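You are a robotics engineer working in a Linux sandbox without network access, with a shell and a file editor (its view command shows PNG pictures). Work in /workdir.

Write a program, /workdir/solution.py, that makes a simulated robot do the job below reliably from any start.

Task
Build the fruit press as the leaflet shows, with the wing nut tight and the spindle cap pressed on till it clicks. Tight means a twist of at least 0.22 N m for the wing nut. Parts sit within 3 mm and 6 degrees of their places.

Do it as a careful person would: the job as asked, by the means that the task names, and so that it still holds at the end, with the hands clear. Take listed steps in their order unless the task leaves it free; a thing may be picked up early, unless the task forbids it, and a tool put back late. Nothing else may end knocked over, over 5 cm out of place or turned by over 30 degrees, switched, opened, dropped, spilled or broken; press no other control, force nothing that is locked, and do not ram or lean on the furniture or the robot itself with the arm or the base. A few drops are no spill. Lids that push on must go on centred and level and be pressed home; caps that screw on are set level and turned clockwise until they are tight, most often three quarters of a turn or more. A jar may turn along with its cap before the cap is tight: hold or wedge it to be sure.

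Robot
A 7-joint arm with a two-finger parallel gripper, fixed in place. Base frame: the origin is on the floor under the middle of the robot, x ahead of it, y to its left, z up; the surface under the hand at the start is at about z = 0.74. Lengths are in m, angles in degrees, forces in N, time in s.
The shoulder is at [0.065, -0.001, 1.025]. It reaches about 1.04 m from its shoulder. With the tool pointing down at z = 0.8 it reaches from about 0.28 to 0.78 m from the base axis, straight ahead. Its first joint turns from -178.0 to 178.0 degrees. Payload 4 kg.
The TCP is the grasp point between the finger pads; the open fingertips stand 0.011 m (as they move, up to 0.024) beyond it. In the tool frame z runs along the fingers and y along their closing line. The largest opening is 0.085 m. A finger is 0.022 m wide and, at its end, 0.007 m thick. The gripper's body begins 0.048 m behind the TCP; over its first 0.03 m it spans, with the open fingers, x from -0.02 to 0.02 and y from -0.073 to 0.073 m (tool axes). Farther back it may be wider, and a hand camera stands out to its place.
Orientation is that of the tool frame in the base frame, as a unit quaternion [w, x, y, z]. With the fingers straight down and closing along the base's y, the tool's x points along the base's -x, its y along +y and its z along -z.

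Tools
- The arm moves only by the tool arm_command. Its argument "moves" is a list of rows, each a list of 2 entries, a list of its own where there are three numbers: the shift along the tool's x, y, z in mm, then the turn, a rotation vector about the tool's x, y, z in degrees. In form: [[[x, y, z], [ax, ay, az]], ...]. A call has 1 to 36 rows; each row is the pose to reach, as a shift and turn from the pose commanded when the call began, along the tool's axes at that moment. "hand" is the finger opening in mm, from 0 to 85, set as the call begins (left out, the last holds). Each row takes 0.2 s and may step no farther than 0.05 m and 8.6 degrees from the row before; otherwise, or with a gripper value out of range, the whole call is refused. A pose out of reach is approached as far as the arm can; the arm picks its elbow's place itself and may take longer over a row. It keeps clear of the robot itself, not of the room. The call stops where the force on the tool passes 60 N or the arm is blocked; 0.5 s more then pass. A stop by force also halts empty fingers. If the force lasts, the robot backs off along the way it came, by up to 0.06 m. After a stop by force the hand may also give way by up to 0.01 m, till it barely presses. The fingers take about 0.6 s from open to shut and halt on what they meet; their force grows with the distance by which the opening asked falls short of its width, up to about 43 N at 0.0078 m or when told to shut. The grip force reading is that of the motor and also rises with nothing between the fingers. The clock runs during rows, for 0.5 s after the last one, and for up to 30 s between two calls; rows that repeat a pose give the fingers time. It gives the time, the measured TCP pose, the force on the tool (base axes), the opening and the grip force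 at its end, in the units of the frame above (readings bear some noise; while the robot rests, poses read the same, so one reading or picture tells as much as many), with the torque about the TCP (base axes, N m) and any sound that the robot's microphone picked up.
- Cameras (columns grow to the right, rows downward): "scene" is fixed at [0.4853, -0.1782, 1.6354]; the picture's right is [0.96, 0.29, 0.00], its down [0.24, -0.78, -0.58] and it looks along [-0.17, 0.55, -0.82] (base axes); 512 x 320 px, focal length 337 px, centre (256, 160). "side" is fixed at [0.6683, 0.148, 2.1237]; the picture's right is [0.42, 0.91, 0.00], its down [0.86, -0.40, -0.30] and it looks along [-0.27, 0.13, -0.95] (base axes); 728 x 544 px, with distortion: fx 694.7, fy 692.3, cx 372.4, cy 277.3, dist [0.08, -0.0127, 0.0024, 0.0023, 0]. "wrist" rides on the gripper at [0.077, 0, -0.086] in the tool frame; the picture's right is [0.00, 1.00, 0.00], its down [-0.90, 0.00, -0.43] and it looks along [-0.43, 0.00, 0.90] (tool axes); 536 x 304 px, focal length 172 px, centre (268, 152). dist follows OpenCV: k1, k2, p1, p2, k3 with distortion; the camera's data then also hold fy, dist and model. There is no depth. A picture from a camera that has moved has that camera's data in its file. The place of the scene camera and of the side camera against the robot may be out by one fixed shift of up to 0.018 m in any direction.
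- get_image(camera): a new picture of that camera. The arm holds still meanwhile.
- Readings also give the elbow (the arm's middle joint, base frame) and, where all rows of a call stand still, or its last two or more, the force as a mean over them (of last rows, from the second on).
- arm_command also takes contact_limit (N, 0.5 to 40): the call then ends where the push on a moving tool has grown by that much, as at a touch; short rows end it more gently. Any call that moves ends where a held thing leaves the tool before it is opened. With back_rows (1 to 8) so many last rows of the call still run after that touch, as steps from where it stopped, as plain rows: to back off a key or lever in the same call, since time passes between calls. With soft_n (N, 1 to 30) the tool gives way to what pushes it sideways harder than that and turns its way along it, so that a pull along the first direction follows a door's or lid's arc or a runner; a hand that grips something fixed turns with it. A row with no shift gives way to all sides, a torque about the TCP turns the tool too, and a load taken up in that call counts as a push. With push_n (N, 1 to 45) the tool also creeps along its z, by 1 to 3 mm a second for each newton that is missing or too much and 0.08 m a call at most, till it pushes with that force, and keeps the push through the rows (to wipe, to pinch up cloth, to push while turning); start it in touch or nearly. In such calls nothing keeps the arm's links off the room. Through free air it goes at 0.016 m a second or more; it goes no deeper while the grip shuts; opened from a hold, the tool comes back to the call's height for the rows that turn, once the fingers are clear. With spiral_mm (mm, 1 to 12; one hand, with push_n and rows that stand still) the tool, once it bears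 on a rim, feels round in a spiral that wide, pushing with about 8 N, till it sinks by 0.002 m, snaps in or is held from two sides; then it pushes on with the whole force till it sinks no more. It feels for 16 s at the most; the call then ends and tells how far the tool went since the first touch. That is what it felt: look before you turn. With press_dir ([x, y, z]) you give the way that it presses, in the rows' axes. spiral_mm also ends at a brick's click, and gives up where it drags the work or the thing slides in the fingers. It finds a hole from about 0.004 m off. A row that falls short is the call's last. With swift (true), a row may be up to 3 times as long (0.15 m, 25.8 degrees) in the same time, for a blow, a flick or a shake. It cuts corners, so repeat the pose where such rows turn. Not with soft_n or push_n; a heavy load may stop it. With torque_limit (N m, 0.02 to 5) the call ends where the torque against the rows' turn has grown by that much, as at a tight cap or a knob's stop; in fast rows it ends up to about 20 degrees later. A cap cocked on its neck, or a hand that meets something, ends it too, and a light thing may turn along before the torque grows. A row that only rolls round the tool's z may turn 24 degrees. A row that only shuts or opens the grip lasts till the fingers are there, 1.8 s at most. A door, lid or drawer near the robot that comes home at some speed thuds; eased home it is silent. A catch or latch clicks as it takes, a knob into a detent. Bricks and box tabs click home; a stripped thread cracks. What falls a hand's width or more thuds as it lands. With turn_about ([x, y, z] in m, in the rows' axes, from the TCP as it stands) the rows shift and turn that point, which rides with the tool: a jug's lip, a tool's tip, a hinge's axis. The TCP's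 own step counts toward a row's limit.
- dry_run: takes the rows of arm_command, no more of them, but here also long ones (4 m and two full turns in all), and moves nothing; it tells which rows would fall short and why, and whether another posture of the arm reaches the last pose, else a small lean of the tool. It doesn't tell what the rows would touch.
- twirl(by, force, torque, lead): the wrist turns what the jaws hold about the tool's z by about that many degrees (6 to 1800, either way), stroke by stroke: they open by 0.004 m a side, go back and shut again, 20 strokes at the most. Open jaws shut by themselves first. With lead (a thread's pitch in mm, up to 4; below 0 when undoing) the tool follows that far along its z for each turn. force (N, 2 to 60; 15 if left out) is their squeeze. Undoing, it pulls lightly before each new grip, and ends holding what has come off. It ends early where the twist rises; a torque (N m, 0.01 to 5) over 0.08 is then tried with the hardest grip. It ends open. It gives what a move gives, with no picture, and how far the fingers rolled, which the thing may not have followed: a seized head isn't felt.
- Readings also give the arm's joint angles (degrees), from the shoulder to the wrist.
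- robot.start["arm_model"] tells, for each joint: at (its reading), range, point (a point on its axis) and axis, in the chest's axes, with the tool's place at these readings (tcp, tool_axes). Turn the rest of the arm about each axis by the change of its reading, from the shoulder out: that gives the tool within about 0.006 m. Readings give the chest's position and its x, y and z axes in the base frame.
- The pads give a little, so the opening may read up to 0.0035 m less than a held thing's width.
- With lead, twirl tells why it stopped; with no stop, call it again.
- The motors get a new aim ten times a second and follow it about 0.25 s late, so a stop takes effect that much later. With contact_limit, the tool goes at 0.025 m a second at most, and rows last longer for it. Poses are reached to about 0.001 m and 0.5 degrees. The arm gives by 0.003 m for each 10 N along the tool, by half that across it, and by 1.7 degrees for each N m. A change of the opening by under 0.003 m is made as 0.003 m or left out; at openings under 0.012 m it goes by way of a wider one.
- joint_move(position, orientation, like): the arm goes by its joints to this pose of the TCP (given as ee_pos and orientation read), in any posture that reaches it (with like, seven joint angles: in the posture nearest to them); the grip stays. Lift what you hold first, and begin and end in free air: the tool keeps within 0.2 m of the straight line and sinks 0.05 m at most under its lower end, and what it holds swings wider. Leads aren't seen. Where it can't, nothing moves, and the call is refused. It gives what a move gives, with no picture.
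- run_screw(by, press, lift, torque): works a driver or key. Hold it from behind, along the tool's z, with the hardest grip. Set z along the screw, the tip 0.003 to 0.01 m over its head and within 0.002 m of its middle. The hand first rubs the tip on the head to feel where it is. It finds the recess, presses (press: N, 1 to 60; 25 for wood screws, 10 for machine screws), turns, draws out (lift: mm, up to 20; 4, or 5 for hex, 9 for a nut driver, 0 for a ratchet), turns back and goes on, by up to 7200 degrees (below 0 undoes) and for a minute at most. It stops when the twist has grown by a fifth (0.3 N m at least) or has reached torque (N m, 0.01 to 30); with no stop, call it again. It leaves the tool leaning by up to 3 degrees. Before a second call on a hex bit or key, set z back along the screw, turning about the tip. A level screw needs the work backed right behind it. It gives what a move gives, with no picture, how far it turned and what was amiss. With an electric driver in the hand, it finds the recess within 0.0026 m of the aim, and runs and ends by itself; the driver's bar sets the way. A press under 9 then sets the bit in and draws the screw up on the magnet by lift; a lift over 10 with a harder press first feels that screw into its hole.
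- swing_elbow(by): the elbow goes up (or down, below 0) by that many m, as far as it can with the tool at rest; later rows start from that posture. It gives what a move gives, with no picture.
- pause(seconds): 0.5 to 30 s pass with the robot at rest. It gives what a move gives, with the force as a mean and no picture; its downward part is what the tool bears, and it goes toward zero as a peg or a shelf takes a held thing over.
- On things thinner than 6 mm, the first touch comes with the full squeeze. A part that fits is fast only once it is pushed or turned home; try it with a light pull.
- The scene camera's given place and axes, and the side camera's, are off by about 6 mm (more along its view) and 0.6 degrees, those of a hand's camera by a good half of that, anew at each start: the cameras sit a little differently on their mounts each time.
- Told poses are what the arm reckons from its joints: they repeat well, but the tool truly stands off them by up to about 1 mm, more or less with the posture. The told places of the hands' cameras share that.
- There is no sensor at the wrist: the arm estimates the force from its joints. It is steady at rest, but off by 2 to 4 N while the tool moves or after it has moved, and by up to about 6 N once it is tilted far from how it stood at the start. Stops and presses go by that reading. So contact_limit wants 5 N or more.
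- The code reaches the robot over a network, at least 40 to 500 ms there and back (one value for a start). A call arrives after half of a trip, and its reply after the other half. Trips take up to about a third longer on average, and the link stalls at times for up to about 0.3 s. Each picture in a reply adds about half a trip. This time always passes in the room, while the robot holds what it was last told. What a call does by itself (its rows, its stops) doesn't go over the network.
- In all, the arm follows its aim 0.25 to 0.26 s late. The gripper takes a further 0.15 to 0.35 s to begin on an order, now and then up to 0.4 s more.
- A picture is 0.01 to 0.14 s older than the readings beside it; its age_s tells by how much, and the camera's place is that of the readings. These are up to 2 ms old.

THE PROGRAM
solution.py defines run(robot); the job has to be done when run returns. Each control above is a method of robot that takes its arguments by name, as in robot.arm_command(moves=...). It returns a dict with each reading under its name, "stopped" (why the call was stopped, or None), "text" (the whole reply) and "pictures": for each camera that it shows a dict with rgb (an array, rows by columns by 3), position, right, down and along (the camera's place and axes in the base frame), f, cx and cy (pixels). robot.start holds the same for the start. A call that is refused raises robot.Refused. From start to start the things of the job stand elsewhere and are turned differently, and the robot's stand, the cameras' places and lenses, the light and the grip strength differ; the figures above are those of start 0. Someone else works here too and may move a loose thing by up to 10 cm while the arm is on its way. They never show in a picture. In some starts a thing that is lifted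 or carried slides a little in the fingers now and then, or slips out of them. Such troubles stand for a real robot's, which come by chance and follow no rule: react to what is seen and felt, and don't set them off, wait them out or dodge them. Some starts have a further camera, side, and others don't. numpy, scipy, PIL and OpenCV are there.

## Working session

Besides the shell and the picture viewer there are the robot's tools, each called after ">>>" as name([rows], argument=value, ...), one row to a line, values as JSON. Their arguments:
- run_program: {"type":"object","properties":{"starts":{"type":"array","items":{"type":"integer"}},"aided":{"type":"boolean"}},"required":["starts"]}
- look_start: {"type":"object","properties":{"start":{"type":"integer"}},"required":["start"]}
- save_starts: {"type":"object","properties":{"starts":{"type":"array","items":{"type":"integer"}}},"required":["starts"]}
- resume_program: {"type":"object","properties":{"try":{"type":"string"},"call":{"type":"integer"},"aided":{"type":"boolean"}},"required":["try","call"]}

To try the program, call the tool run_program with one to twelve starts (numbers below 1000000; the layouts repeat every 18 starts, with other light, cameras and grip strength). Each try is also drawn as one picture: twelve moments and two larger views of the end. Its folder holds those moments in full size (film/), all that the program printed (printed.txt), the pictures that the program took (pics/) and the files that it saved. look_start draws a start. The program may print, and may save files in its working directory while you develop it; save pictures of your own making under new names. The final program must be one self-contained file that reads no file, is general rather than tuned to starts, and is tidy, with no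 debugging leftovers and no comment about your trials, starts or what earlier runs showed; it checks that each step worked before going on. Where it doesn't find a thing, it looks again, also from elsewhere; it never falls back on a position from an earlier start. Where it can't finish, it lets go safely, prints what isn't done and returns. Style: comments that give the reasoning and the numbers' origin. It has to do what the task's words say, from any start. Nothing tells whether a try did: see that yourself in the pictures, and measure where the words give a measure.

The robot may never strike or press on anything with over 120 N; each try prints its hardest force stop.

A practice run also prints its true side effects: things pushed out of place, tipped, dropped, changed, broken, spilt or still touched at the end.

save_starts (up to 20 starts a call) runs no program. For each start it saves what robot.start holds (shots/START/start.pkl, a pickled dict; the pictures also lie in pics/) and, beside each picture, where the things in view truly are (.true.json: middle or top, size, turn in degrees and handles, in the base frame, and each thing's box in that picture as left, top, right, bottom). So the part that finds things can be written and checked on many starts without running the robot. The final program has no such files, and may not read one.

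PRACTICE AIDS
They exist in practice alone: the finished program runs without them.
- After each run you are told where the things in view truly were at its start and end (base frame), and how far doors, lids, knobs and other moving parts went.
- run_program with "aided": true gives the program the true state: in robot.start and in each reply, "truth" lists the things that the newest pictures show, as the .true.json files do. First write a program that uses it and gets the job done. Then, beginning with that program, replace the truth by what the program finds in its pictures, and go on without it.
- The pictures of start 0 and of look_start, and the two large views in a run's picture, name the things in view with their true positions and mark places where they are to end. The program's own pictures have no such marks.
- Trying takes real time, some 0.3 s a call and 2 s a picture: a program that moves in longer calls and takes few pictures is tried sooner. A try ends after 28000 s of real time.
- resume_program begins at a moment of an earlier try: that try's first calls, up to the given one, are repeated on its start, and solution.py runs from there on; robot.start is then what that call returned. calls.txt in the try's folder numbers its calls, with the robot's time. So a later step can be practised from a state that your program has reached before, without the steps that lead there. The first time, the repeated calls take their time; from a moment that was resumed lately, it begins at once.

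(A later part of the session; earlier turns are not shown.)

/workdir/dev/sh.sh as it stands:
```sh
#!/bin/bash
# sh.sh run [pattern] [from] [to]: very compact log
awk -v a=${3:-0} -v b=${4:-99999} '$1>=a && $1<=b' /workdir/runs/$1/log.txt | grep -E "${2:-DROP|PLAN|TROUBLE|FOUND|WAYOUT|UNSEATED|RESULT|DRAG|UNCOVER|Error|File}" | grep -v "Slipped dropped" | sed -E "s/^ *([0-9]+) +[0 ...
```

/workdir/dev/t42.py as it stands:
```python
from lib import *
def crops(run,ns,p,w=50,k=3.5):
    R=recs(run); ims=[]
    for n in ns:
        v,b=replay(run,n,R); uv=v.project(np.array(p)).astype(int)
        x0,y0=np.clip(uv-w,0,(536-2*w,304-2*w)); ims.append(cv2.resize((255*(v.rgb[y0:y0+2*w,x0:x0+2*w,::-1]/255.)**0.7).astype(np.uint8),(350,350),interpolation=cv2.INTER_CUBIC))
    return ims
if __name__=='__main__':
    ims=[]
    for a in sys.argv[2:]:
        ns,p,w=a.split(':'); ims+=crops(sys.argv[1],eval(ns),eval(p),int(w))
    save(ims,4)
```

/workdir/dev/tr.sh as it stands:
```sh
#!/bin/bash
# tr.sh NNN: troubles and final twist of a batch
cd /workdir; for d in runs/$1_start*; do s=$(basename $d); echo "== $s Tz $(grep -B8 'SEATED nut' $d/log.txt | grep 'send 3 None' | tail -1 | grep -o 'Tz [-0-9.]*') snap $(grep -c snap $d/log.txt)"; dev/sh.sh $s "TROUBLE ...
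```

>>> run_program(starts=[5004,5005,5006,5007,5008,5009,5016,5017,5018,5019,5020,5021])

```text
start 5004: the program ran to its end; ended at 822 s after 355 calls; force stops 0; side effects: none; picture: runs/039_start5004/film.png
truly, at the start (base frame, m): press stand middle [0.337, 0.479, 0.847], turned -45.0 degrees; drain disc middle [0.146, 0.418, 0.752], turned -35.0 degrees; pressing plate middle [0.551, 0.105, 0.782], turned -156.0 degrees; basket hoop middle [0.061, 0.736, 0.748], turned -133.0 degrees; pressing block middle [0.426, 0.34, 0.75], turned -136.0 degrees; thrust collar middle [0.205, 0.57, 0.745], turned -10.0 degrees; oak stave middle [0.22, 0.682, 0.793], turned -53.0 degrees; oak stave middle [0.491, 0.283, 0.793], turned -45.0 degrees; oak stave middle [0.115, 0.602, 0.793], turned -53.0 degrees; oak stave middle [0.397, 0.19, 0.793], turned -45.0 degrees; oak stave middle [0.522, 0.314, 0.793], turned -45.0 degrees; oak stave middle [0.15, 0.629, 0.793], turned -53.0 degrees; oak stave middle [0.428, 0.221, 0.793], turned -45.0 degrees; oak stave middle [0.045, 0.549, 0.793], turned -53.0 degrees; oak stave middle [0.185, 0.656, 0.793], turned -53.0 degrees; oak stave middle [0.459, 0.252, 0.793], turned -45.0 degrees
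truly, at the end (base frame, m): press stand middle [0.337, 0.479, 0.847], turned -45.0 degrees; drain disc middle [0.346, 0.489, 0.794], turned 7.0 degrees; pressing plate middle [0.346, 0.488, 0.848], turned -67.0 degrees; basket hoop middle [0.346, 0.489, 0.872], turned -147.0 degrees; pressing block middle [0.346, 0.489, 0.901], turned -45.0 degrees; thrust collar middle [0.346, 0.489, 0.916], turned -23.0 degrees; oak stave middle [0.387, 0.529, 0.829], turned -45.0 degrees; oak stave middle [0.402, 0.473, 0.829], turned -105.0 degrees; oak stave middle [0.305, 0.529, 0.829], turned -135.0 degrees; oak stave middle [0.331, 0.432, 0.829], turned -15.0 degrees; oak stave middle [0.402, 0.503, 0.829], turned -75.0 degrees; oak stave middle [0.332, 0.544, 0.829], turned 15.0 degrees; oak stave middle [0.361, 0.432, 0.829], turned 15.0 degrees; oak stave middle [0.29, 0.473, 0.829], turned -75.0 degrees; oak stave middle [0.361, 0.544, 0.829], turned -16.0 degrees; oak stave middle [0.387, 0.447, 0.829], turned -135.0 degrees
The fruit press is built.
t 822

start 5005: the program ran to its end; ended at 703 s after 340 calls; force stops 0; side effects: none; picture: runs/039_start5005/film.png
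truly, at the start (base frame, m): press stand middle [0.37, 0.515, 0.847], turned -147.0 degrees; drain disc middle [0.387, 0.211, 0.752], turned 68.0 degrees; pressing plate middle [0.64, 0.152, 0.782], turned -100.0 degrees; basket hoop middle [0.051, 0.776, 0.748], turned 52.0 degrees; pressing block middle [0.562, 0.46, 0.75], turned 67.0 degrees; thrust collar middle [0.014, 0.631, 0.745], turned 130.0 degrees; oak stave middle [0.238, 0.71, 0.793], turned -44.0 degrees; oak stave middle [0.617, 0.389, 0.793], turned -45.0 degrees; oak stave middle [0.146, 0.615, 0.793], turned -44.0 degrees; oak stave middle [0.524, 0.296, 0.793], turned -45.0 degrees; oak stave middle [0.648, 0.421, 0.793], turned -45.0 degrees; oak stave middle [0.177, 0.647, 0.793], turned -44.0 degrees; oak stave middle [0.555, 0.327, 0.793], turned -45.0 degrees; oak stave middle [0.085, 0.552, 0.793], turned -44.0 degrees; oak stave middle [0.207, 0.678, 0.793], turned -44.0 degrees; oak stave middle [0.586, 0.358, 0.793], turned -45.0 degrees
truly, at the end (base frame, m): press stand middle [0.37, 0.515, 0.847], turned -147.0 degrees; drain disc middle [0.377, 0.503, 0.794], turned 102.0 degrees; pressing plate middle [0.377, 0.503, 0.848], turned -36.0 degrees; basket hoop middle [0.377, 0.504, 0.872], turned 12.0 degrees; pressing block middle [0.378, 0.504, 0.901], turned 34.0 degrees; thrust collar middle [0.378, 0.504, 0.916], turned 89.0 degrees; oak stave middle [0.403, 0.556, 0.829], turned 153.0 degrees; oak stave middle [0.425, 0.536, 0.829], turned -57.0 degrees; oak stave middle [0.325, 0.529, 0.829], turned -117.0 degrees; oak stave middle [0.409, 0.455, 0.829], turned 33.0 degrees; oak stave middle [0.351, 0.452, 0.829], turned -28.0 degrees; oak stave middle [0.345, 0.552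, 0.829], turned 34.0 degrees; oak stave middle [0.429, 0.478, 0.829], turned -116.0 degrees; oak stave middle [0.329, 0.472, 0.829], turned -57.0 degrees; oak stave middle [0.373, 0.562, 0.829], turned 4.0 degrees; oak stave middle [0.435, 0.507, 0.829], turned -87.0 degrees
The fruit press is built.
t 703

start 5006: the program ran to its end; ended at 746 s after 368 calls; force stops 0; side effects: none; picture: runs/039_start5006/film.png
truly, at the start (base frame, m): press stand middle [0.435, 0.518, 0.847], turned -46.0 degrees; drain disc middle [0.259, 0.429, 0.752], turned 148.0 degrees; pressing plate middle [0.67, 0.153, 0.782], turned -28.0 degrees; basket hoop middle [0.08, 0.732, 0.748], turned 110.0 degrees; pressing block middle [0.598, 0.456, 0.75], turned -15.0 degrees; thrust collar middle [0.339, 0.637, 0.745], turned 16.0 degrees; oak stave middle [0.307, 0.718, 0.793], turned -45.0 degrees; oak stave middle [0.687, 0.358, 0.793], turned -46.0 degrees; oak stave middle [0.214, 0.624, 0.793], turned -45.0 degrees; oak stave middle [0.592, 0.266, 0.793], turned -46.0 degrees; oak stave middle [0.719, 0.388, 0.793], turned -46.0 degrees; oak stave middle [0.245, 0.656, 0.793], turned -45.0 degrees; oak stave middle [0.624, 0.296, 0.793], turned -46.0 degrees; oak stave middle [0.152, 0.562, 0.793], turned -45.0 degrees; oak stave middle [0.276, 0.687, 0.793], turned -45.0 degrees; oak stave middle [0.655, 0.327, 0.793], turned -46.0 degrees
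truly, at the end (base frame, m): press stand middle [0.435, 0.518, 0.847], turned -46.0 degrees; drain disc middle [0.445, 0.527, 0.794], turned 132.0 degrees; pressing plate middle [0.445, 0.527, 0.848], turned 46.0 degrees; basket hoop middle [0.445, 0.528, 0.872], turned 79.0 degrees; pressing block middle [0.446, 0.527, 0.901], turned -45.0 degrees; thrust collar middle [0.444, 0.528, 0.916], turned 1.0 degrees; oak stave middle [0.403, 0.487, 0.829], turned -46.0 degrees; oak stave middle [0.486, 0.567, 0.829], turned -46.0 degrees; oak stave middle [0.404, 0.569, 0.829], turned -135.0 degrees; oak stave middle [0.485, 0.485, 0.829], turned -136.0 degrees; oak stave middle [0.429, 0.471, 0.829], turned -16.0 degrees; oak stave middle [0.43, 0.584, 0.829], turned 14.0 degrees; oak stave middle [0.501, 0.511, 0.829], turned -106.0 degrees; oak stave middle [0.388, 0.514, 0.829], turned -76.0 degrees; oak stave middle [0.461, 0.583, 0.829], turned -16.0 degrees; oak stave middle [0.501, 0.541, 0.829], turned -76.0 degrees
The fruit press is built.
t 746

start 5007: the program ran to its end; ended at 817 s after 378 calls; force stops 0; side effects: none; picture: runs/039_start5007/film.png
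truly, at the start (base frame, m): press stand middle [0.423, 0.511, 0.847], turned 21.0 degrees; drain disc middle [0.225, 0.388, 0.752], turned -50.0 degrees; pressing plate middle [0.731, 0.106, 0.782], turned 146.0 degrees; basket hoop middle [0.076, 0.741, 0.748], turned 87.0 degrees; pressing block middle [0.508, 0.357, 0.75], turned 43.0 degrees; thrust collar middle [0.382, 0.254, 0.745], turned -76.0 degrees; oak stave middle [0.256, 0.629, 0.793], turned -42.0 degrees; oak stave middle [0.617, 0.247, 0.793], turned -45.0 degrees; oak stave middle [0.167, 0.531, 0.793], turned -42.0 degrees; oak stave middle [0.524, 0.153, 0.793], turned -45.0 degrees; oak stave middle [0.648, 0.278, 0.793], turned -45.0 degrees; oak stave middle [0.197, 0.564, 0.793], turned -42.0 degrees; oak stave middle [0.555, 0.184, 0.793], turned -45.0 degrees; oak stave middle [0.108, 0.466, 0.793], turned -42.0 degrees; oak stave middle [0.227, 0.596, 0.793], turned -42.0 degrees; oak stave middle [0.586, 0.216, 0.793], turned -45.0 degrees
truly, at the end (base frame, m): press stand middle [0.423, 0.512, 0.847], turned 21.0 degrees; drain disc middle [0.419, 0.524, 0.794], turned -75.0 degrees; pressing plate middle [0.418, 0.524, 0.848], turned -179.0 degrees; basket hoop middle [0.419, 0.524, 0.872], turned 32.0 degrees; pressing block middle [0.419, 0.523, 0.901], turned 21.0 degrees; thrust collar middle [0.419, 0.524, 0.916], turned -54.0 degrees; oak stave middle [0.428, 0.581, 0.829], turned -9.0 degrees; oak stave middle [0.455, 0.569, 0.829], turned -39.0 degrees; oak stave middle [0.361, 0.533, 0.829], turned -100.0 degrees; oak stave middle [0.439, 0.469, 0.829], turned 20.0 degrees; oak stave middle [0.473, 0.545, 0.829], turned -70.0 degrees; oak stave middle [0.374,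 0.561, 0.829], turned 51.0 degrees; oak stave middle [0.463, 0.487, 0.829], turned -129.0 degrees; oak stave middle [0.382, 0.479, 0.829], turned -39.0 degrees; oak stave middle [0.398, 0.578, 0.829], turned 20.0 degrees; oak stave middle [0.476, 0.514, 0.829], turned -100.0 degrees
The fruit press is built.
t 817

start 5008: the program ran to its end; ended at 676 s after 322 calls; force stops 0; side effects: none; picture: runs/039_start5008/film.png
truly, at the start (base frame, m): press stand middle [0.476, 0.464, 0.847], turned 131.0 degrees; drain disc middle [0.394, 0.648, 0.752], turned -62.0 degrees; pressing plate middle [0.721, 0.285, 0.782], turned -121.0 degrees; basket hoop middle [0.135, 0.785, 0.748], turned -34.0 degrees; pressing block middle [0.58, 0.14, 0.75], turned -24.0 degrees; thrust collar middle [0.319, 0.559, 0.745], turned 9.0 degrees; oak stave middle [0.23, 0.658, 0.793], turned -46.0 degrees; oak stave middle [0.571, 0.314, 0.793], turned -43.0 degrees; oak stave middle [0.135, 0.566, 0.793], turned -46.0 degrees; oak stave middle [0.482, 0.217, 0.793], turned -43.0 degrees; oak stave middle [0.601, 0.346, 0.793], turned -43.0 degrees; oak stave middle [0.167, 0.597, 0.793], turned -46.0 degrees; oak stave middle [0.512, 0.249, 0.793], turned -43.0 degrees; oak stave middle [0.072, 0.504, 0.793], turned -46.0 degrees; oak stave middle [0.198, 0.627, 0.793], turned -46.0 degrees; oak stave middle [0.541, 0.282, 0.793], turned -43.0 degrees
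truly, at the end (base frame, m): press stand middle [0.476, 0.464, 0.847], turned 131.0 degrees; drain disc middle [0.466, 0.455, 0.794], turned -96.0 degrees; pressing plate middle [0.466, 0.456, 0.848], turned -118.0 degrees; basket hoop middle [0.467, 0.456, 0.872], turned -83.0 degrees; pressing block middle [0.467, 0.455, 0.901], turned -49.0 degrees; thrust collar middle [0.467, 0.455, 0.916], turned -39.0 degrees; oak stave middle [0.485, 0.511, 0.829], turned -19.0 degrees; oak stave middle [0.51, 0.494, 0.829], turned -49.0 degrees; oak stave middle [0.411, 0.474, 0.829], turned -109.0 degrees; oak stave middle [0.478, 0.399, 0.829], turned 11.0 degrees; oak stave middle [0.523, 0.467, 0.829], turned -78.0 degrees; oak stave middle [0.428, 0.499, 0.829], turned -138.0 degrees; oak stave middle [0.505, 0.412, 0.829], turned -138.0 degrees; oak stave middle [0.423, 0.417, 0.829], turned -49.0 degrees; oak stave middle [0.454, 0.512, 0.829], turned 11.0 degrees; oak stave middle [0.522, 0.437, 0.829], turned -108.0 degrees
The fruit press is built.
t 676

start 5009: the program ran to its end; ended at 1554 s after 647 calls; force stops 0; side effects: none; picture: runs/039_start5009/film.png
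truly, at the start (base frame, m): press stand middle [0.487, 0.532, 0.847], turned -129.0 degrees; drain disc middle [0.342, 0.409, 0.752], turned -19.0 degrees; pressing plate middle [0.807, 0.279, 0.782], turned -156.0 degrees; basket hoop middle [0.247, 0.84, 0.748], turned -118.0 degrees; pressing block middle [0.658, 0.126, 0.75], turned -110.0 degrees; thrust collar middle [0.105, 0.545, 0.745], turned -8.0 degrees; oak stave middle [0.362, 0.689, 0.793], turned -45.0 degrees; oak stave middle [0.672, 0.36, 0.793], turned -40.0 degrees; oak stave middle [0.269, 0.596, 0.793], turned -45.0 degrees; oak stave middle [0.587, 0.259, 0.793], turned -40.0 degrees; oak stave middle [0.7, 0.394, 0.793], turned -40.0 degrees; oak stave middle [0.3, 0.627, 0.793], turned -45.0 degrees; oak stave middle [0.615, 0.293, 0.793], turned -40.0 degrees; oak stave middle [0.206, 0.534, 0.793], turned -45.0 degrees; oak stave middle [0.331, 0.658, 0.793], turned -45.0 degrees; oak stave middle [0.644, 0.327, 0.793], turned -40.0 degrees
truly, at the end (base frame, m): press stand middle [0.487, 0.532, 0.847], turned -129.0 degrees; drain disc middle [0.498, 0.525, 0.794], turned -29.0 degrees; pressing plate middle [0.807, 0.279, 0.782], turned -156.0 degrees; basket hoop middle [0.247, 0.84, 0.748], turned -118.0 degrees; pressing block middle [0.658, 0.126, 0.75], turned -110.0 degrees; thrust collar middle [0.105, 0.545, 0.745], turned -8.0 degrees; oak stave middle [0.238, 0.565, 0.793], turned -45.0 degrees; oak stave middle [0.558, 0.225, 0.793], turned -40.0 degrees; oak stave middle [0.51, 0.57, 0.818], turned 177.0 degrees; oak stave middle [0.489, 0.467, 0.829], turned -8.0 degrees; oak stave middle [0.206, 0.534, 0.793], turned -45.0 degrees; oak stave middle [0.587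, 0.26, 0.793], turned -40.0 degrees; oak stave middle [0.519, 0.47, 0.829], turned 21.0 degrees; oak stave middle [0.644, 0.327, 0.793], turned -40.0 degrees; oak stave middle [0.268, 0.596, 0.793], turned -44.0 degrees; oak stave middle [0.299, 0.627, 0.793], turned -44.0 degrees
Stopped, as the stave does not get into its place.  Not fitted: stave, hoop, plate, block, collar, nut, cap
t 1554

start 5016: the program ran to its end; ended at 629 s after 336 calls; force stops 0; side effects: none; picture: runs/039_start5016/film.png
truly, at the start (base frame, m): press stand middle [0.326, 0.555, 0.847], turned 27.0 degrees; drain disc middle [0.146, 0.433, 0.752], turned -54.0 degrees; pressing plate middle [0.593, 0.205, 0.782], turned 137.0 degrees; basket hoop middle [0.056, 0.746, 0.748], turned -64.0 degrees; pressing block middle [0.58, 0.45, 0.75], turned -6.0 degrees; thrust collar middle [-0.002, 0.48, 0.745], turned -25.0 degrees; oak stave middle [0.201, 0.682, 0.793], turned -45.0 degrees; oak stave middle [0.49, 0.336, 0.793], turned -58.0 degrees; oak stave middle [0.108, 0.589, 0.793], turned -45.0 degrees; oak stave middle [0.378, 0.267, 0.793], turned -58.0 degrees; oak stave middle [0.528, 0.359, 0.793], turned -58.0 degrees; oak stave middle [0.139, 0.62, 0.793], turned -45.0 degrees; oak stave middle [0.415, 0.29, 0.793], turned -58.0 degrees; oak stave middle [0.046, 0.527, 0.793], turned -45.0 degrees; oak stave middle [0.17, 0.651, 0.793], turned -45.0 degrees; oak stave middle [0.453, 0.313, 0.793], turned -58.0 degrees
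truly, at the end (base frame, m): press stand middle [0.326, 0.555, 0.847], turned 26.0 degrees; drain disc middle [0.321, 0.567, 0.794], turned -73.0 degrees; pressing plate middle [0.32, 0.567, 0.848], turned 164.0 degrees; basket hoop middle [0.321, 0.568, 0.872], turned -81.0 degrees; pressing block middle [0.319, 0.568, 0.901], turned 26.0 degrees; thrust collar middle [0.32, 0.567, 0.916], turned -59.0 degrees; oak stave middle [0.352, 0.615, 0.829], turned -34.0 degrees; oak stave middle [0.379, 0.563, 0.829], turned -93.0 degrees; oak stave middle [0.272, 0.599, 0.829], turned -123.0 degrees; oak stave middle [0.317, 0.509, 0.829], turned -5.0 degrees; oak stave middle [0.373, 0.593, 0.829], turned -64.0 degrees; oak stave middle [0.294, 0.619, 0.829], turned 26.0 degrees; oak stave middle [0.347, 0.515, 0.829], turned -154.0 degrees; oak stave middle [0.269, 0.541, 0.829], turned -63.0 degrees; oak stave middle [0.324, 0.625, 0.829], turned -4.0 degrees; oak stave middle [0.369, 0.535, 0.829], turned -124.0 degrees
The fruit press is built.
t 629

start 5017: the program ran to its end; ended at 848 s after 383 calls; force stops 0; side effects: none; picture: runs/039_start5017/film.png
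truly, at the start (base frame, m): press stand middle [0.453, 0.459, 0.847], turned -55.0 degrees; drain disc middle [0.261, 0.359, 0.752], turned -42.0 degrees; pressing plate middle [0.711, 0.109, 0.782], turned 129.0 degrees; basket hoop middle [0.13, 0.679, 0.748], turned -62.0 degrees; pressing block middle [0.556, 0.269, 0.75], turned -116.0 degrees; thrust collar middle [0.449, 0.249, 0.745], turned -121.0 degrees; oak stave middle [0.338, 0.584, 0.793], turned -49.0 degrees; oak stave middle [0.706, 0.281, 0.793], turned -43.0 degrees; oak stave middle [0.238, 0.497, 0.793], turned -49.0 degrees; oak stave middle [0.616, 0.184, 0.793], turned -43.0 degrees; oak stave middle [0.735, 0.313, 0.793], turned -43.0 degrees; oak stave middle [0.271, 0.526, 0.793], turned -49.0 degrees; oak stave middle [0.646, 0.216, 0.793], turned -43.0 degrees; oak stave middle [0.172, 0.439, 0.793], turned -49.0 degrees; oak stave middle [0.305, 0.555, 0.793], turned -49.0 degrees; oak stave middle [0.676, 0.249, 0.793], turned -43.0 degrees
truly, at the end (base frame, m): press stand middle [0.453, 0.459, 0.847], turned -55.0 degrees; drain disc middle [0.463, 0.467, 0.794], turned -61.0 degrees; pressing plate middle [0.464, 0.466, 0.848], turned 165.0 degrees; basket hoop middle [0.464, 0.468, 0.872], turned -102.0 degrees; pressing block middle [0.464, 0.466, 0.901], turned -54.0 degrees; thrust collar middle [0.464, 0.466, 0.916], turned -100.0 degrees; oak stave middle [0.488, 0.519, 0.829], turned -25.0 degrees; oak stave middle [0.439, 0.414, 0.829], turned -25.0 degrees; oak stave middle [0.41, 0.491, 0.829], turned -114.0 degrees; oak stave middle [0.496, 0.419, 0.829], turned 34.0 degrees; oak stave middle [0.521, 0.472, 0.829], turned 96.0 degrees; oak stave middle [0.43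, 0.514, 0.829], turned 35.0 degrees; oak stave middle [0.516, 0.442, 0.829], turned -115.0 degrees; oak stave middle [0.416, 0.433, 0.829], turned -54.0 degrees; oak stave middle [0.458, 0.525, 0.829], turned 6.0 degrees; oak stave middle [0.511, 0.5, 0.829], turned -55.0 degrees
The fruit press is built.
t 848

start 5018: the program ran to its end; ended at 717 s after 344 calls; force stops 0; side effects: none; picture: runs/039_start5018/film.png
truly, at the start (base frame, m): press stand middle [0.399, 0.459, 0.847], turned -48.0 degrees; drain disc middle [0.223, 0.3, 0.752], turned 20.0 degrees; pressing plate middle [0.714, 0.247, 0.782], turned 172.0 degrees; basket hoop middle [0.05, 0.698, 0.748], turned -40.0 degrees; pressing block middle [0.553, 0.403, 0.75], turned 39.0 degrees; thrust collar middle [0.29, 0.55, 0.745], turned 103.0 degrees; oak stave middle [0.25, 0.619, 0.793], turned -50.0 degrees; oak stave middle [0.532, 0.27, 0.793], turned -47.0 degrees; oak stave middle [0.15, 0.534, 0.793], turned -50.0 degrees; oak stave middle [0.435, 0.181, 0.793], turned -47.0 degrees; oak stave middle [0.565, 0.3, 0.793], turned -47.0 degrees; oak stave middle [0.183, 0.562, 0.793], turned -50.0 degrees; oak stave middle [0.468, 0.211, 0.793], turned -47.0 degrees; oak stave middle [0.083, 0.477, 0.793], turned -50.0 degrees; oak stave middle [0.216, 0.591, 0.793], turned -50.0 degrees; oak stave middle [0.5, 0.241, 0.793], turned -47.0 degrees
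truly, at the end (base frame, m): press stand middle [0.399, 0.459, 0.847], turned -48.0 degrees; drain disc middle [0.408, 0.468, 0.794], turned 17.0 degrees; pressing plate middle [0.409, 0.467, 0.848], turned 168.0 degrees; basket hoop middle [0.409, 0.468, 0.872], turned -74.0 degrees; pressing block middle [0.409, 0.467, 0.901], turned 132.0 degrees; thrust collar middle [0.408, 0.467, 0.916], turned 84.0 degrees; oak stave middle [0.427, 0.522, 0.829], turned -18.0 degrees; oak stave middle [0.452, 0.506, 0.829], turned -48.0 degrees; oak stave middle [0.353, 0.485, 0.829], turned -108.0 degrees; oak stave middle [0.42, 0.41, 0.829], turned 12.0 degrees; oak stave middle [0.466, 0.479, 0.829], turned -79.0 degrees; oak stave middle [0.37, 0.511, 0.829], turned -137.0 degrees; oak stave middle [0.447, 0.424, 0.829], turned -138.0 degrees; oak stave middle [0.365, 0.429, 0.829], turned -49.0 degrees; oak stave middle [0.397, 0.524, 0.829], turned 11.0 degrees; oak stave middle [0.463, 0.449, 0.829], turned -108.0 degrees
The fruit press is built.
t 717

start 5019: the program ran to its end; ended at 720 s after 372 calls; force stops 0; side effects: none; picture: runs/039_start5019/film.png
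truly, at the start (base frame, m): press stand middle [0.359, 0.451, 0.847], turned -46.0 degrees; drain disc middle [0.182, 0.362, 0.752], turned 55.0 degrees; pressing plate middle [0.761, 0.218, 0.782], turned -67.0 degrees; basket hoop middle [0.029, 0.69, 0.748], turned -60.0 degrees; pressing block middle [0.519, 0.384, 0.75], turned -143.0 degrees; thrust collar middle [0.321, 0.647, 0.745], turned -143.0 degrees; oak stave middle [0.227, 0.666, 0.793], turned -47.0 degrees; oak stave middle [0.518, 0.268, 0.793], turned -45.0 degrees; oak stave middle [0.131, 0.575, 0.793], turned -47.0 degrees; oak stave middle [0.425, 0.174, 0.793], turned -45.0 degrees; oak stave middle [0.549, 0.299, 0.793], turned -45.0 degrees; oak stave middle [0.163, 0.605, 0.793], turned -47.0 degrees; oak stave middle [0.456, 0.205, 0.793], turned -45.0 degrees; oak stave middle [0.066, 0.515, 0.793], turned -47.0 degrees; oak stave middle [0.195, 0.635, 0.793], turned -47.0 degrees; oak stave middle [0.487, 0.236, 0.793], turned -45.0 degrees
truly, at the end (base frame, m): press stand middle [0.359, 0.451, 0.847], turned -46.0 degrees; drain disc middle [0.368, 0.461, 0.794], turned -6.0 degrees; pressing plate middle [0.369, 0.461, 0.848], turned -68.0 degrees; basket hoop middle [0.368, 0.462, 0.872], turned -86.0 degrees; pressing block middle [0.368, 0.461, 0.901], turned -47.0 degrees; thrust collar middle [0.368, 0.461, 0.916], turned -114.0 degrees; oak stave middle [0.411, 0.501, 0.829], turned -46.0 degrees; oak stave middle [0.425, 0.445, 0.829], turned -106.0 degrees; oak stave middle [0.328, 0.502, 0.829], turned -136.0 degrees; oak stave middle [0.353, 0.405, 0.829], turned -16.0 degrees; oak stave middle [0.425, 0.475, 0.829], turned -76.0 degrees; oak stave middle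 [0.355, 0.516, 0.829], turned 14.0 degrees; oak stave middle [0.383, 0.404, 0.829], turned 14.0 degrees; oak stave middle [0.312, 0.446, 0.829], turned -76.0 degrees; oak stave middle [0.385, 0.516, 0.829], turned -16.0 degrees; oak stave middle [0.409, 0.419, 0.829], turned -136.0 degrees
The fruit press is built.
t 720

start 5020: the program ran to its end; ended at 682 s after 343 calls; force stops 0; side effects: none; picture: runs/039_start5020/film.png
truly, at the start (base frame, m): press stand middle [0.522, 0.437, 0.847], turned -135.0 degrees; drain disc middle [0.323, 0.488, 0.752], turned -35.0 degrees; pressing plate middle [0.669, 0.11, 0.782], turned 164.0 degrees; basket hoop middle [0.143, 0.723, 0.748], turned 32.0 degrees; pressing block middle [0.755, 0.306, 0.75], turned 168.0 degrees; thrust collar middle [0.425, 0.347, 0.745], turned -63.0 degrees; oak stave middle [0.319, 0.659, 0.793], turned -41.0 degrees; oak stave middle [0.623, 0.308, 0.793], turned -44.0 degrees; oak stave middle [0.233, 0.559, 0.793], turned -41.0 degrees; oak stave middle [0.531, 0.213, 0.793], turned -44.0 degrees; oak stave middle [0.653, 0.34, 0.793], turned -44.0 degrees; oak stave middle [0.261, 0.592, 0.793], turned -41.0 degrees; oak stave middle [0.562, 0.245, 0.793], turned -44.0 degrees; oak stave middle [0.175, 0.493, 0.793], turned -41.0 degrees; oak stave middle [0.29, 0.625, 0.793], turned -41.0 degrees; oak stave middle [0.592, 0.276, 0.793], turned -44.0 degrees
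truly, at the end (base frame, m): press stand middle [0.522, 0.437, 0.847], turned -135.0 degrees; drain disc middle [0.531, 0.427, 0.794], turned -81.0 degrees; pressing plate middle [0.53, 0.428, 0.848], turned 159.0 degrees; basket hoop middle [0.531, 0.427, 0.872], turned -13.0 degrees; pressing block middle [0.53, 0.427, 0.901], turned -135.0 degrees; thrust collar middle [0.532, 0.427, 0.916], turned -78.0 degrees; oak stave middle [0.516, 0.484, 0.829], turned -164.0 degrees; oak stave middle [0.586, 0.412, 0.829], turned -105.0 degrees; oak stave middle [0.49, 0.469, 0.829], turned 44.0 degrees; oak stave middle [0.515, 0.371, 0.829], turned -15.0 degrees; oak stave middle [0.587, 0.442, 0.829], turned -75.0 degrees; oak stave middle [0.572, 0.468, 0.829], turned -45.0 degrees; oak stave middle [0.546, 0.372, 0.829], turned 15.0 degrees; oak stave middle [0.475, 0.412, 0.829], turned -75.0 degrees; oak stave middle [0.546, 0.483, 0.829], turned -15.0 degrees; oak stave middle [0.572, 0.386, 0.829], turned -135.0 degrees
The fruit press is built.
t 682

start 5021: the program ran to its end; ended at 815 s after 373 calls; force stops 0; side effects: none; picture: runs/039_start5021/film.png
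truly, at the start (base frame, m): press stand middle [0.375, 0.585, 0.847], turned -135.0 degrees; drain disc middle [0.258, 0.453, 0.752], turned -52.0 degrees; pressing plate middle [0.552, 0.153, 0.782], turned 63.0 degrees; basket hoop middle [0.06, 0.75, 0.748], turned 73.0 degrees; pressing block middle [0.56, 0.493, 0.75], turned 169.0 degrees; thrust collar middle [0.363, 0.392, 0.745], turned 173.0 degrees; oak stave middle [0.328, 0.769, 0.793], turned -42.0 degrees; oak stave middle [0.504, 0.377, 0.793], turned -35.0 degrees; oak stave middle [0.24, 0.671, 0.793], turned -42.0 degrees; oak stave middle [0.428, 0.269, 0.793], turned -35.0 degrees; oak stave middle [0.529, 0.413, 0.793], turned -35.0 degrees; oak stave middle [0.269, 0.704, 0.793], turned -42.0 degrees; oak stave middle [0.453, 0.305, 0.793], turned -35.0 degrees; oak stave middle [0.18, 0.606, 0.793], turned -42.0 degrees; oak stave middle [0.299, 0.736, 0.793], turned -42.0 degrees; oak stave middle [0.479, 0.341, 0.793], turned -35.0 degrees
truly, at the end (base frame, m): press stand middle [0.375, 0.585, 0.847], turned -136.0 degrees; drain disc middle [0.384, 0.576, 0.794], turned -38.0 degrees; pressing plate middle [0.384, 0.577, 0.848], turned 98.0 degrees; basket hoop middle [0.385, 0.576, 0.872], turned 43.0 degrees; pressing block middle [0.385, 0.577, 0.901], turned -136.0 degrees; thrust collar middle [0.385, 0.577, 0.916], turned -173.0 degrees; oak stave middle [0.343, 0.536, 0.829], turned -46.0 degrees; oak stave middle [0.426, 0.617, 0.829], turned -45.0 degrees; oak stave middle [0.4, 0.632, 0.829], turned -15.0 degrees; oak stave middle [0.399, 0.52, 0.829], turned 15.0 degrees; oak stave middle [0.441, 0.591, 0.829], turned -75.0 degrees; oak stave middle [0.344, 0.617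, 0.829], turned -137.0 degrees; oak stave middle [0.425, 0.534, 0.829], turned -136.0 degrees; oak stave middle [0.328, 0.561, 0.829], turned -76.0 degrees; oak stave middle [0.329, 0.592, 0.829], turned -106.0 degrees; oak stave middle [0.44, 0.56, 0.829], turned -105.0 degrees
The fruit press is built.
t 815
```

```bash
cd /workdir; dev/tr.sh 039 | awk '/^==/{p=($2!~/5009/)} p'; dev/sh.sh 039_start5009 "" 60 | head -60 | cut -c1-130
```

```text
== 039_start5004 Tz Tz 0.67 snap 1
20 TROUBLE Missed the disc is not where it should be
37 disc FOUND [.2171 .4365 .752 ] 0 (- -)
== 039_start5005 Tz Tz 0.8 snap 1
== 039_start5006 Tz Tz 0.8 snap 1
== 039_start5007 Tz Tz 0.84 snap 1
233 TROUBLE Missed the nut is not where it should be
250 nut FOUND [.6768 .3725 .7534] 0 (- -)
== 039_start5008 Tz Tz 0.81 snap 1
== 039_start5016 Tz Tz 0.74 snap 1
== 039_start5017 Tz Tz 0.83 snap 1
206 TROUBLE Slipped a part has slipped
224 block FOUND [.5543 .2683 .75 ] 0 (- -)
254 TROUBLE Slipped a part has slipped
271 nut FOUND [.5364 .3329 .7534] 0 (- -)
== 039_start5018 Tz Tz 0.68 snap 1
== 039_start5019 Tz Tz 0.79 snap 1
250 TROUBLE Missed the collar is not where it should be
268 collar FOUND [.3487 .5685 .745 ] 0 (- -)
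== 039_start5020 Tz Tz 0.92 snap 1
== 039_start5021 Tz Tz 0.76 snap 1
198 TROUBLE Missed the plate is not where it should be
215 plate FOUND [.5893 .068 .7825] 0 (- -)
232 TROUBLE Slipped a part has slipped
250 block FOUND [.5602 .493 .75 ] 0 (- -)
64 PLAN stave cost 1.9/.0 pitch 0 w 22 slant 0 [.644 .326 .794] -> stand [.543 .488 .782] tilt 0 .3s
75 PLAN stave cost 3.4/.3 pitch -5 w 22 slant 5 [.673 .36 .794] -> stand [.556 .515 .782] tilt 0 .3s
86 PLAN stave cost 5.0/.6 pitch -10 w 22 slant 10 [.701 .393 .794] -> stand [.553 .545 .782] tilt 0 .2s
100 PLAN stave cost 4.1/.6 pitch -10 w 22 slant 10 [.363 .689 .794] -> stand [.535 .57 .782] tilt 0 .3s
111 PLAN stave cost 3.5/.6 pitch 10 w 22 slant 10 [.269 .596 .794] -> stand [.507 .582 .782] tilt 0 .4s
126 TROUBLE Missed the stave is not where it should be
127 UNSEATED stave ([-.0 .0 -.0] [.0 -.0 -.0])
143 stave FOUND [.5054 .5706 .8181] 57 (- -)
143 PLAN stave cost 24.6/23.6 pitch -18 w 22 slant 39 [.505 .571 .818] -> rack [.269 .596 .746] tilt 0 4.5s
143 TROUBLE Buried the hand cannot get at the stave
143 UNCOVER stave
143 PLAN stave cost 9.5/8.4 pitch -10 w 22 slant 10 [.534 .569 .83 ] -> rack [.588 .259 .746] tilt 0 .3s
153 PLAN stave cost 26.7/25.6 pitch 18 w 22 slant 39 [.505 .571 .818] -> rack [.269 .596 .746] tilt 0 4.7s
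153 TROUBLE Buried the hand cannot get at the stave
153 UNCOVER stave
153 PLAN stave cost 9.3/8.2 pitch 10 w 22 slant 10 [.553 .546 .83 ] -> rack [.269 .596 .746] tilt 0 .3s
155 TROUBLE Missed the stave is not where it should be
172 stave FOUND [.5518 .5455 .8296] 0 ('stand' -)
172 PLAN stave cost 5.4/4.4 pitch 10 w 22 slant 10 [.552 .546 .83 ] -> rack [.269 .596 .746] tilt 0 .3s
182 PLAN stave cost 25.8/24.5 pitch 18 w 22 slant 39 [.506 .571 .818] -> rack [.559 .225 .746] tilt 0 3.9s
182 TROUBLE Buried the hand cannot get at the stave
182 UNCOVER stave
182 PLAN stave cost 6.9/5.8 pitch 10 w 22 slant 10 [.555 .516 .83 ] -> rack [.559 .225 .746] tilt 0 .4s
184 TROUBLE Missed the stave is not where it should be
201 stave FOUND [.5555 .5152 .8296] 0 ('stand' -)
201 PLAN stave cost 8.9/7.8 pitch 10 w 22 slant 10 [.555 .515 .83 ] -> rack [.559 .225 .746] tilt 0 .3s
203 TROUBLE Missed the stave is not where it should be
220 stave FOUND [.5555 .5151 .8296] 0 ('stand' -)
220 PLAN stave cost 8.7/7.5 pitch 10 w 22 slant 10 [.556 .515 .83 ] -> rack [.559 .225 .746] tilt 0 .3s
222 TROUBLE Missed the stave is not where it should be
239 stave FOUND [.5553 .5152 .8296] 0 ('stand' -)
239 PLAN stave cost 9.3/8.2 pitch 10 w 22 slant 10 [.555 .515 .83 ] -> rack [.559 .225 .746] tilt 0 .3s
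241 TROUBLE Missed the stave is not where it should be
258 stave FOUND [.5556 .5151 .8296] 0 ('stand' -)
258 PLAN stave cost 8.6/7.3 pitch -5 w 22 slant 5 [.556 .515 .83 ] -> rack [.559 .225 .746] tilt 0 .4s
268 PLAN stave cost 25.9/23.3 pitch -18 w 22 slant 39 [.505 .571 .818] -> rack [.616 .293 .746] tilt 0 4.3s
268 TROUBLE Buried the hand cannot get at the stave
268 UNCOVER stave
268 PLAN stave cost 7.7/5.5 pitch 0 w 22 slant 0 [.544 .488 .83 ] -> rack [.616 .293 .746] tilt 0 .6s
278 PLAN stave cost 8.7/4.6 pitch -14 w 22 slant 43 [.505 .571 .818] -> rack [.644 .326 .746] tilt 0 4.3s
280 TROUBLE Missed the stave is not where it should be
298 stave FOUND [.5055 .5706 .8177] 56 (- -)
298 PLAN stave cost 11.8/7.7 pitch -10 w 22 slant 46 [.505 .571 .818] -> rack [.644 .326 .746] tilt 0 3.7s
300 TROUBLE Missed the stave is not where it should be
318 stave FOUND [.5053 .5735 .8146] 59 (- -)
318 PLAN stave cost 8.1/4.1 pitch -14 w 22 slant 45 [.505 .573 .815] -> rack [.644 .326 .746] tilt 0 4.5s
320 TROUBLE Missed the stave is not where it should be
338 stave FOUND [.5055 .5707 .8177] 56 (- -)
338 PLAN stave cost 14.7/10.6 pitch -10 w 22 slant 46 [.506 .571 .818] -> rack [.644 .326 .746] tilt 0 3.8s
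338 DRAGPLAN stave 40 .0s
340 TROUBLE Missed the stave is not where it should be
358 stave FOUND [.5604 .5934 .751 ] 90 (- -)
358 PLAN stave cost 2.0/.0 pitch 0 w 22 slant 0 [.616 .293 .794] -> stand [.543 .488 .782] tilt 0 .4s
369 PLAN stave cost 3.4/.3 pitch -5 w 22 slant 5 [.559 .225 .794] -> stand [.556 .515 .782] tilt 0 .4s
380 PLAN stave cost 3.8/.8 pitch 14 w 22 slant 14 [.269 .596 .794] -> stand [.553 .545 .782] tilt 0 .4s
395 PLAN stave cost 4.1/.6 pitch -10 w 22 slant 10 [.587 .259 .794] -> stand [.534 .569 .782] tilt 0 .3s
409 PLAN stave none
409 DRAGPLAN stave 40 .0s
409 TROUBLE Missed the hand cannot get at the stave
426 stave FOUND [.5047 .5717 .8219] 57 (- -)
```

```bash
cd /workdir; W=175 dev/sh.sh 039_start5009 "." 111 126 | sed 's/ Tz [-0-9.]*//' ; cd dev; python3 t42.py 039_start5009 "(117,119,121,126):(0.507,0.582,0.82):100" "(280,300,137,141):(0.505,0.571,0.818):90" 2>&1 | tail -1
```

```text
111 follow stand True share .79 ([.1 -.0 .0] [-.0 .0 .0]) [.4985 .5245 .8476] 
111 follow stave True share .78 ([-.0 .1 .0] [.0 .0 .0]) [.5347 .5698 .8296] 
111 SEATED stave ([-.0 .1 .0] [.0 .0 .0])
111 PLAN stave cost 3.5/.6 pitch 10 w 22 slant 10 [.269 .596 .794] -> stand [.507 .582 .782] tilt 0 .4s
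112 send 13 .036 [.2644 .5909 .8841] err [-.1 -.5 -1.4] .3 F [2.1 1.8 .6] gap .0356 
113 follow rack True share .82 ([.4 .1 .0] [.0 .0 .0]) [.285 .6119 .751 ] 
113 follow stave True share .82 ([.1 .1 .0] [.0 -.0 .0]) [.2694 .5965 .7935] 
114 send 8 - CL9 [.2652 .5921 .8509] err [.5 .3 .2] .2 F [2.4 -.1 1.2] gap .0356 
115 send 1 0 [.265 .5922 .8511] err [.3 .4 .4] .3 F [2.1 .0 .5] gap .0221 
116 send 2 - [.2651 .592 .875] err [.4 .2 .3] .4 F [.7 -.1 -.7] gap .0221 
117 send 31 - [.5086 .5874 .9112] err [.4 -.5 .0] .3 F [1.7 -1.5 -1.0] gap .0221 
118 held stave .27 ([-7.7 .1 -11.5] [-.0 5.0 -.0]) [.5069 .5776 .842 ] 5.2 
118 follow stand True share .61 ([.8 -.0 .0] [.0 -.0 -.1]) [.498 .5239 .8476] 
119 send 1 - [.5074 .5848 .9235] err [-.1 .0 .1] .3 F [-.1 .7 .0] gap .0221 
120 held stave .53 ([-9.9 -.8 -6.7] [-.2 5.7 .0]) [.5062 .5762 .8467] 5.5 
120 follow stand True share .64 ([.3 .1 .0] [-.0 .0 .0]) [.4979 .5236 .8476] 
121 send 1 - [.5073 .582 .9306] err [.5 -.2 -.3] .3 F [.4 1.4 .2] gap .0221 
122 held stave .48 ([.5 .1 -.1] [.1 -.2 -.0]) [.5075 .5808 .8533] .2 
122 follow stand True share .66 ([.2 .1 .0] [-.0 .0 .1]) [.4979 .5234 .8476] 
123 send 6 - CL9 [.5063 .5827 .9042] err [-.0 .9 .3] .0 F [1.3 .4 2.0] gap .0221 
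123 lowered stave short -2.7
124 send 1 .024100000000000003 [.5063 .5826 .9041] err [-.0 .8 .2] .0 F [1.3 .5 2.0] gap .0235 
125 send 3 - [.506 .5815 .9381] err [-.3 -.3 .2] .1 F [1.9 -.2 1.0] gap .0235 
126 follow stand True share .61 ([-.2 -.1 -.0] [.0 -.0 -.1]) [.498 .5236 .8476] 
126 follow stave False share .74 ([-.0 .0 .0] [.0 .0 .0]) [.5068 .5809 .8296] 
126 TROUBLE Missed the stave is not where it should be
KeyError: 117
```

```bash
cd /workdir; wc -l src/*; ls; ls dev | head -100
```

```text
   263 src/p1_geometry.py
   115 src/p2_shapes.py
   491 src/p3_vision.py
   165 src/p4_arm.py
   350 src/p5_bench.py
   288 src/p6_plan.py
   330 src/p7_job.py
  2002 total
dev
mk.sh
pics
runs
shots
solution.py
src
start0
v
D.pkl
base.py
blk.py
cal.pkl
cal0.npy
cfg.py
drop.py
ds.py
e1.py
e10.py
e11.py
e12.py
e13.py
e14.py
e15.py
e16.py
e2.py
e3.py
e4.py
e5.py
e6.py
e7.py
e8.py
e9.py
ed.py
ep.py
hand.py
hook.py
lg.sh
lib.py
m1.py
m1b.py
m2.py
m3.py
m4.py
m5.py
meas.py
mkresume.py
ov.py
p.py
r38.sh
resume.py
sh.sh
solution_029.py
src_019
src_024
src_026
src_028
src_038
states.py
t1.py
t10.py
t11.py
t12.py
t13.py
t14.py
t15.py
t16.py
t17.py
t18.py
t19.py
t2.py
t20.py
t21.py
t22.py
t23.py
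t24.py
t25.py
t26.py
t27.py
t28.py
t29.py
t3.py
t30.py
t31.py
t32.py
t33.py
t34.py
t35.py
t36.py
t37.py
t38.py
t4.py
t40.py
t41.py
t42.py
t43.py
t44.py
t45.py
t46.py
t47.py
t48.py
t49.py
t5.py
t50.py
t6.py
t7.py
t8.py
t9.py
tr.sh
```

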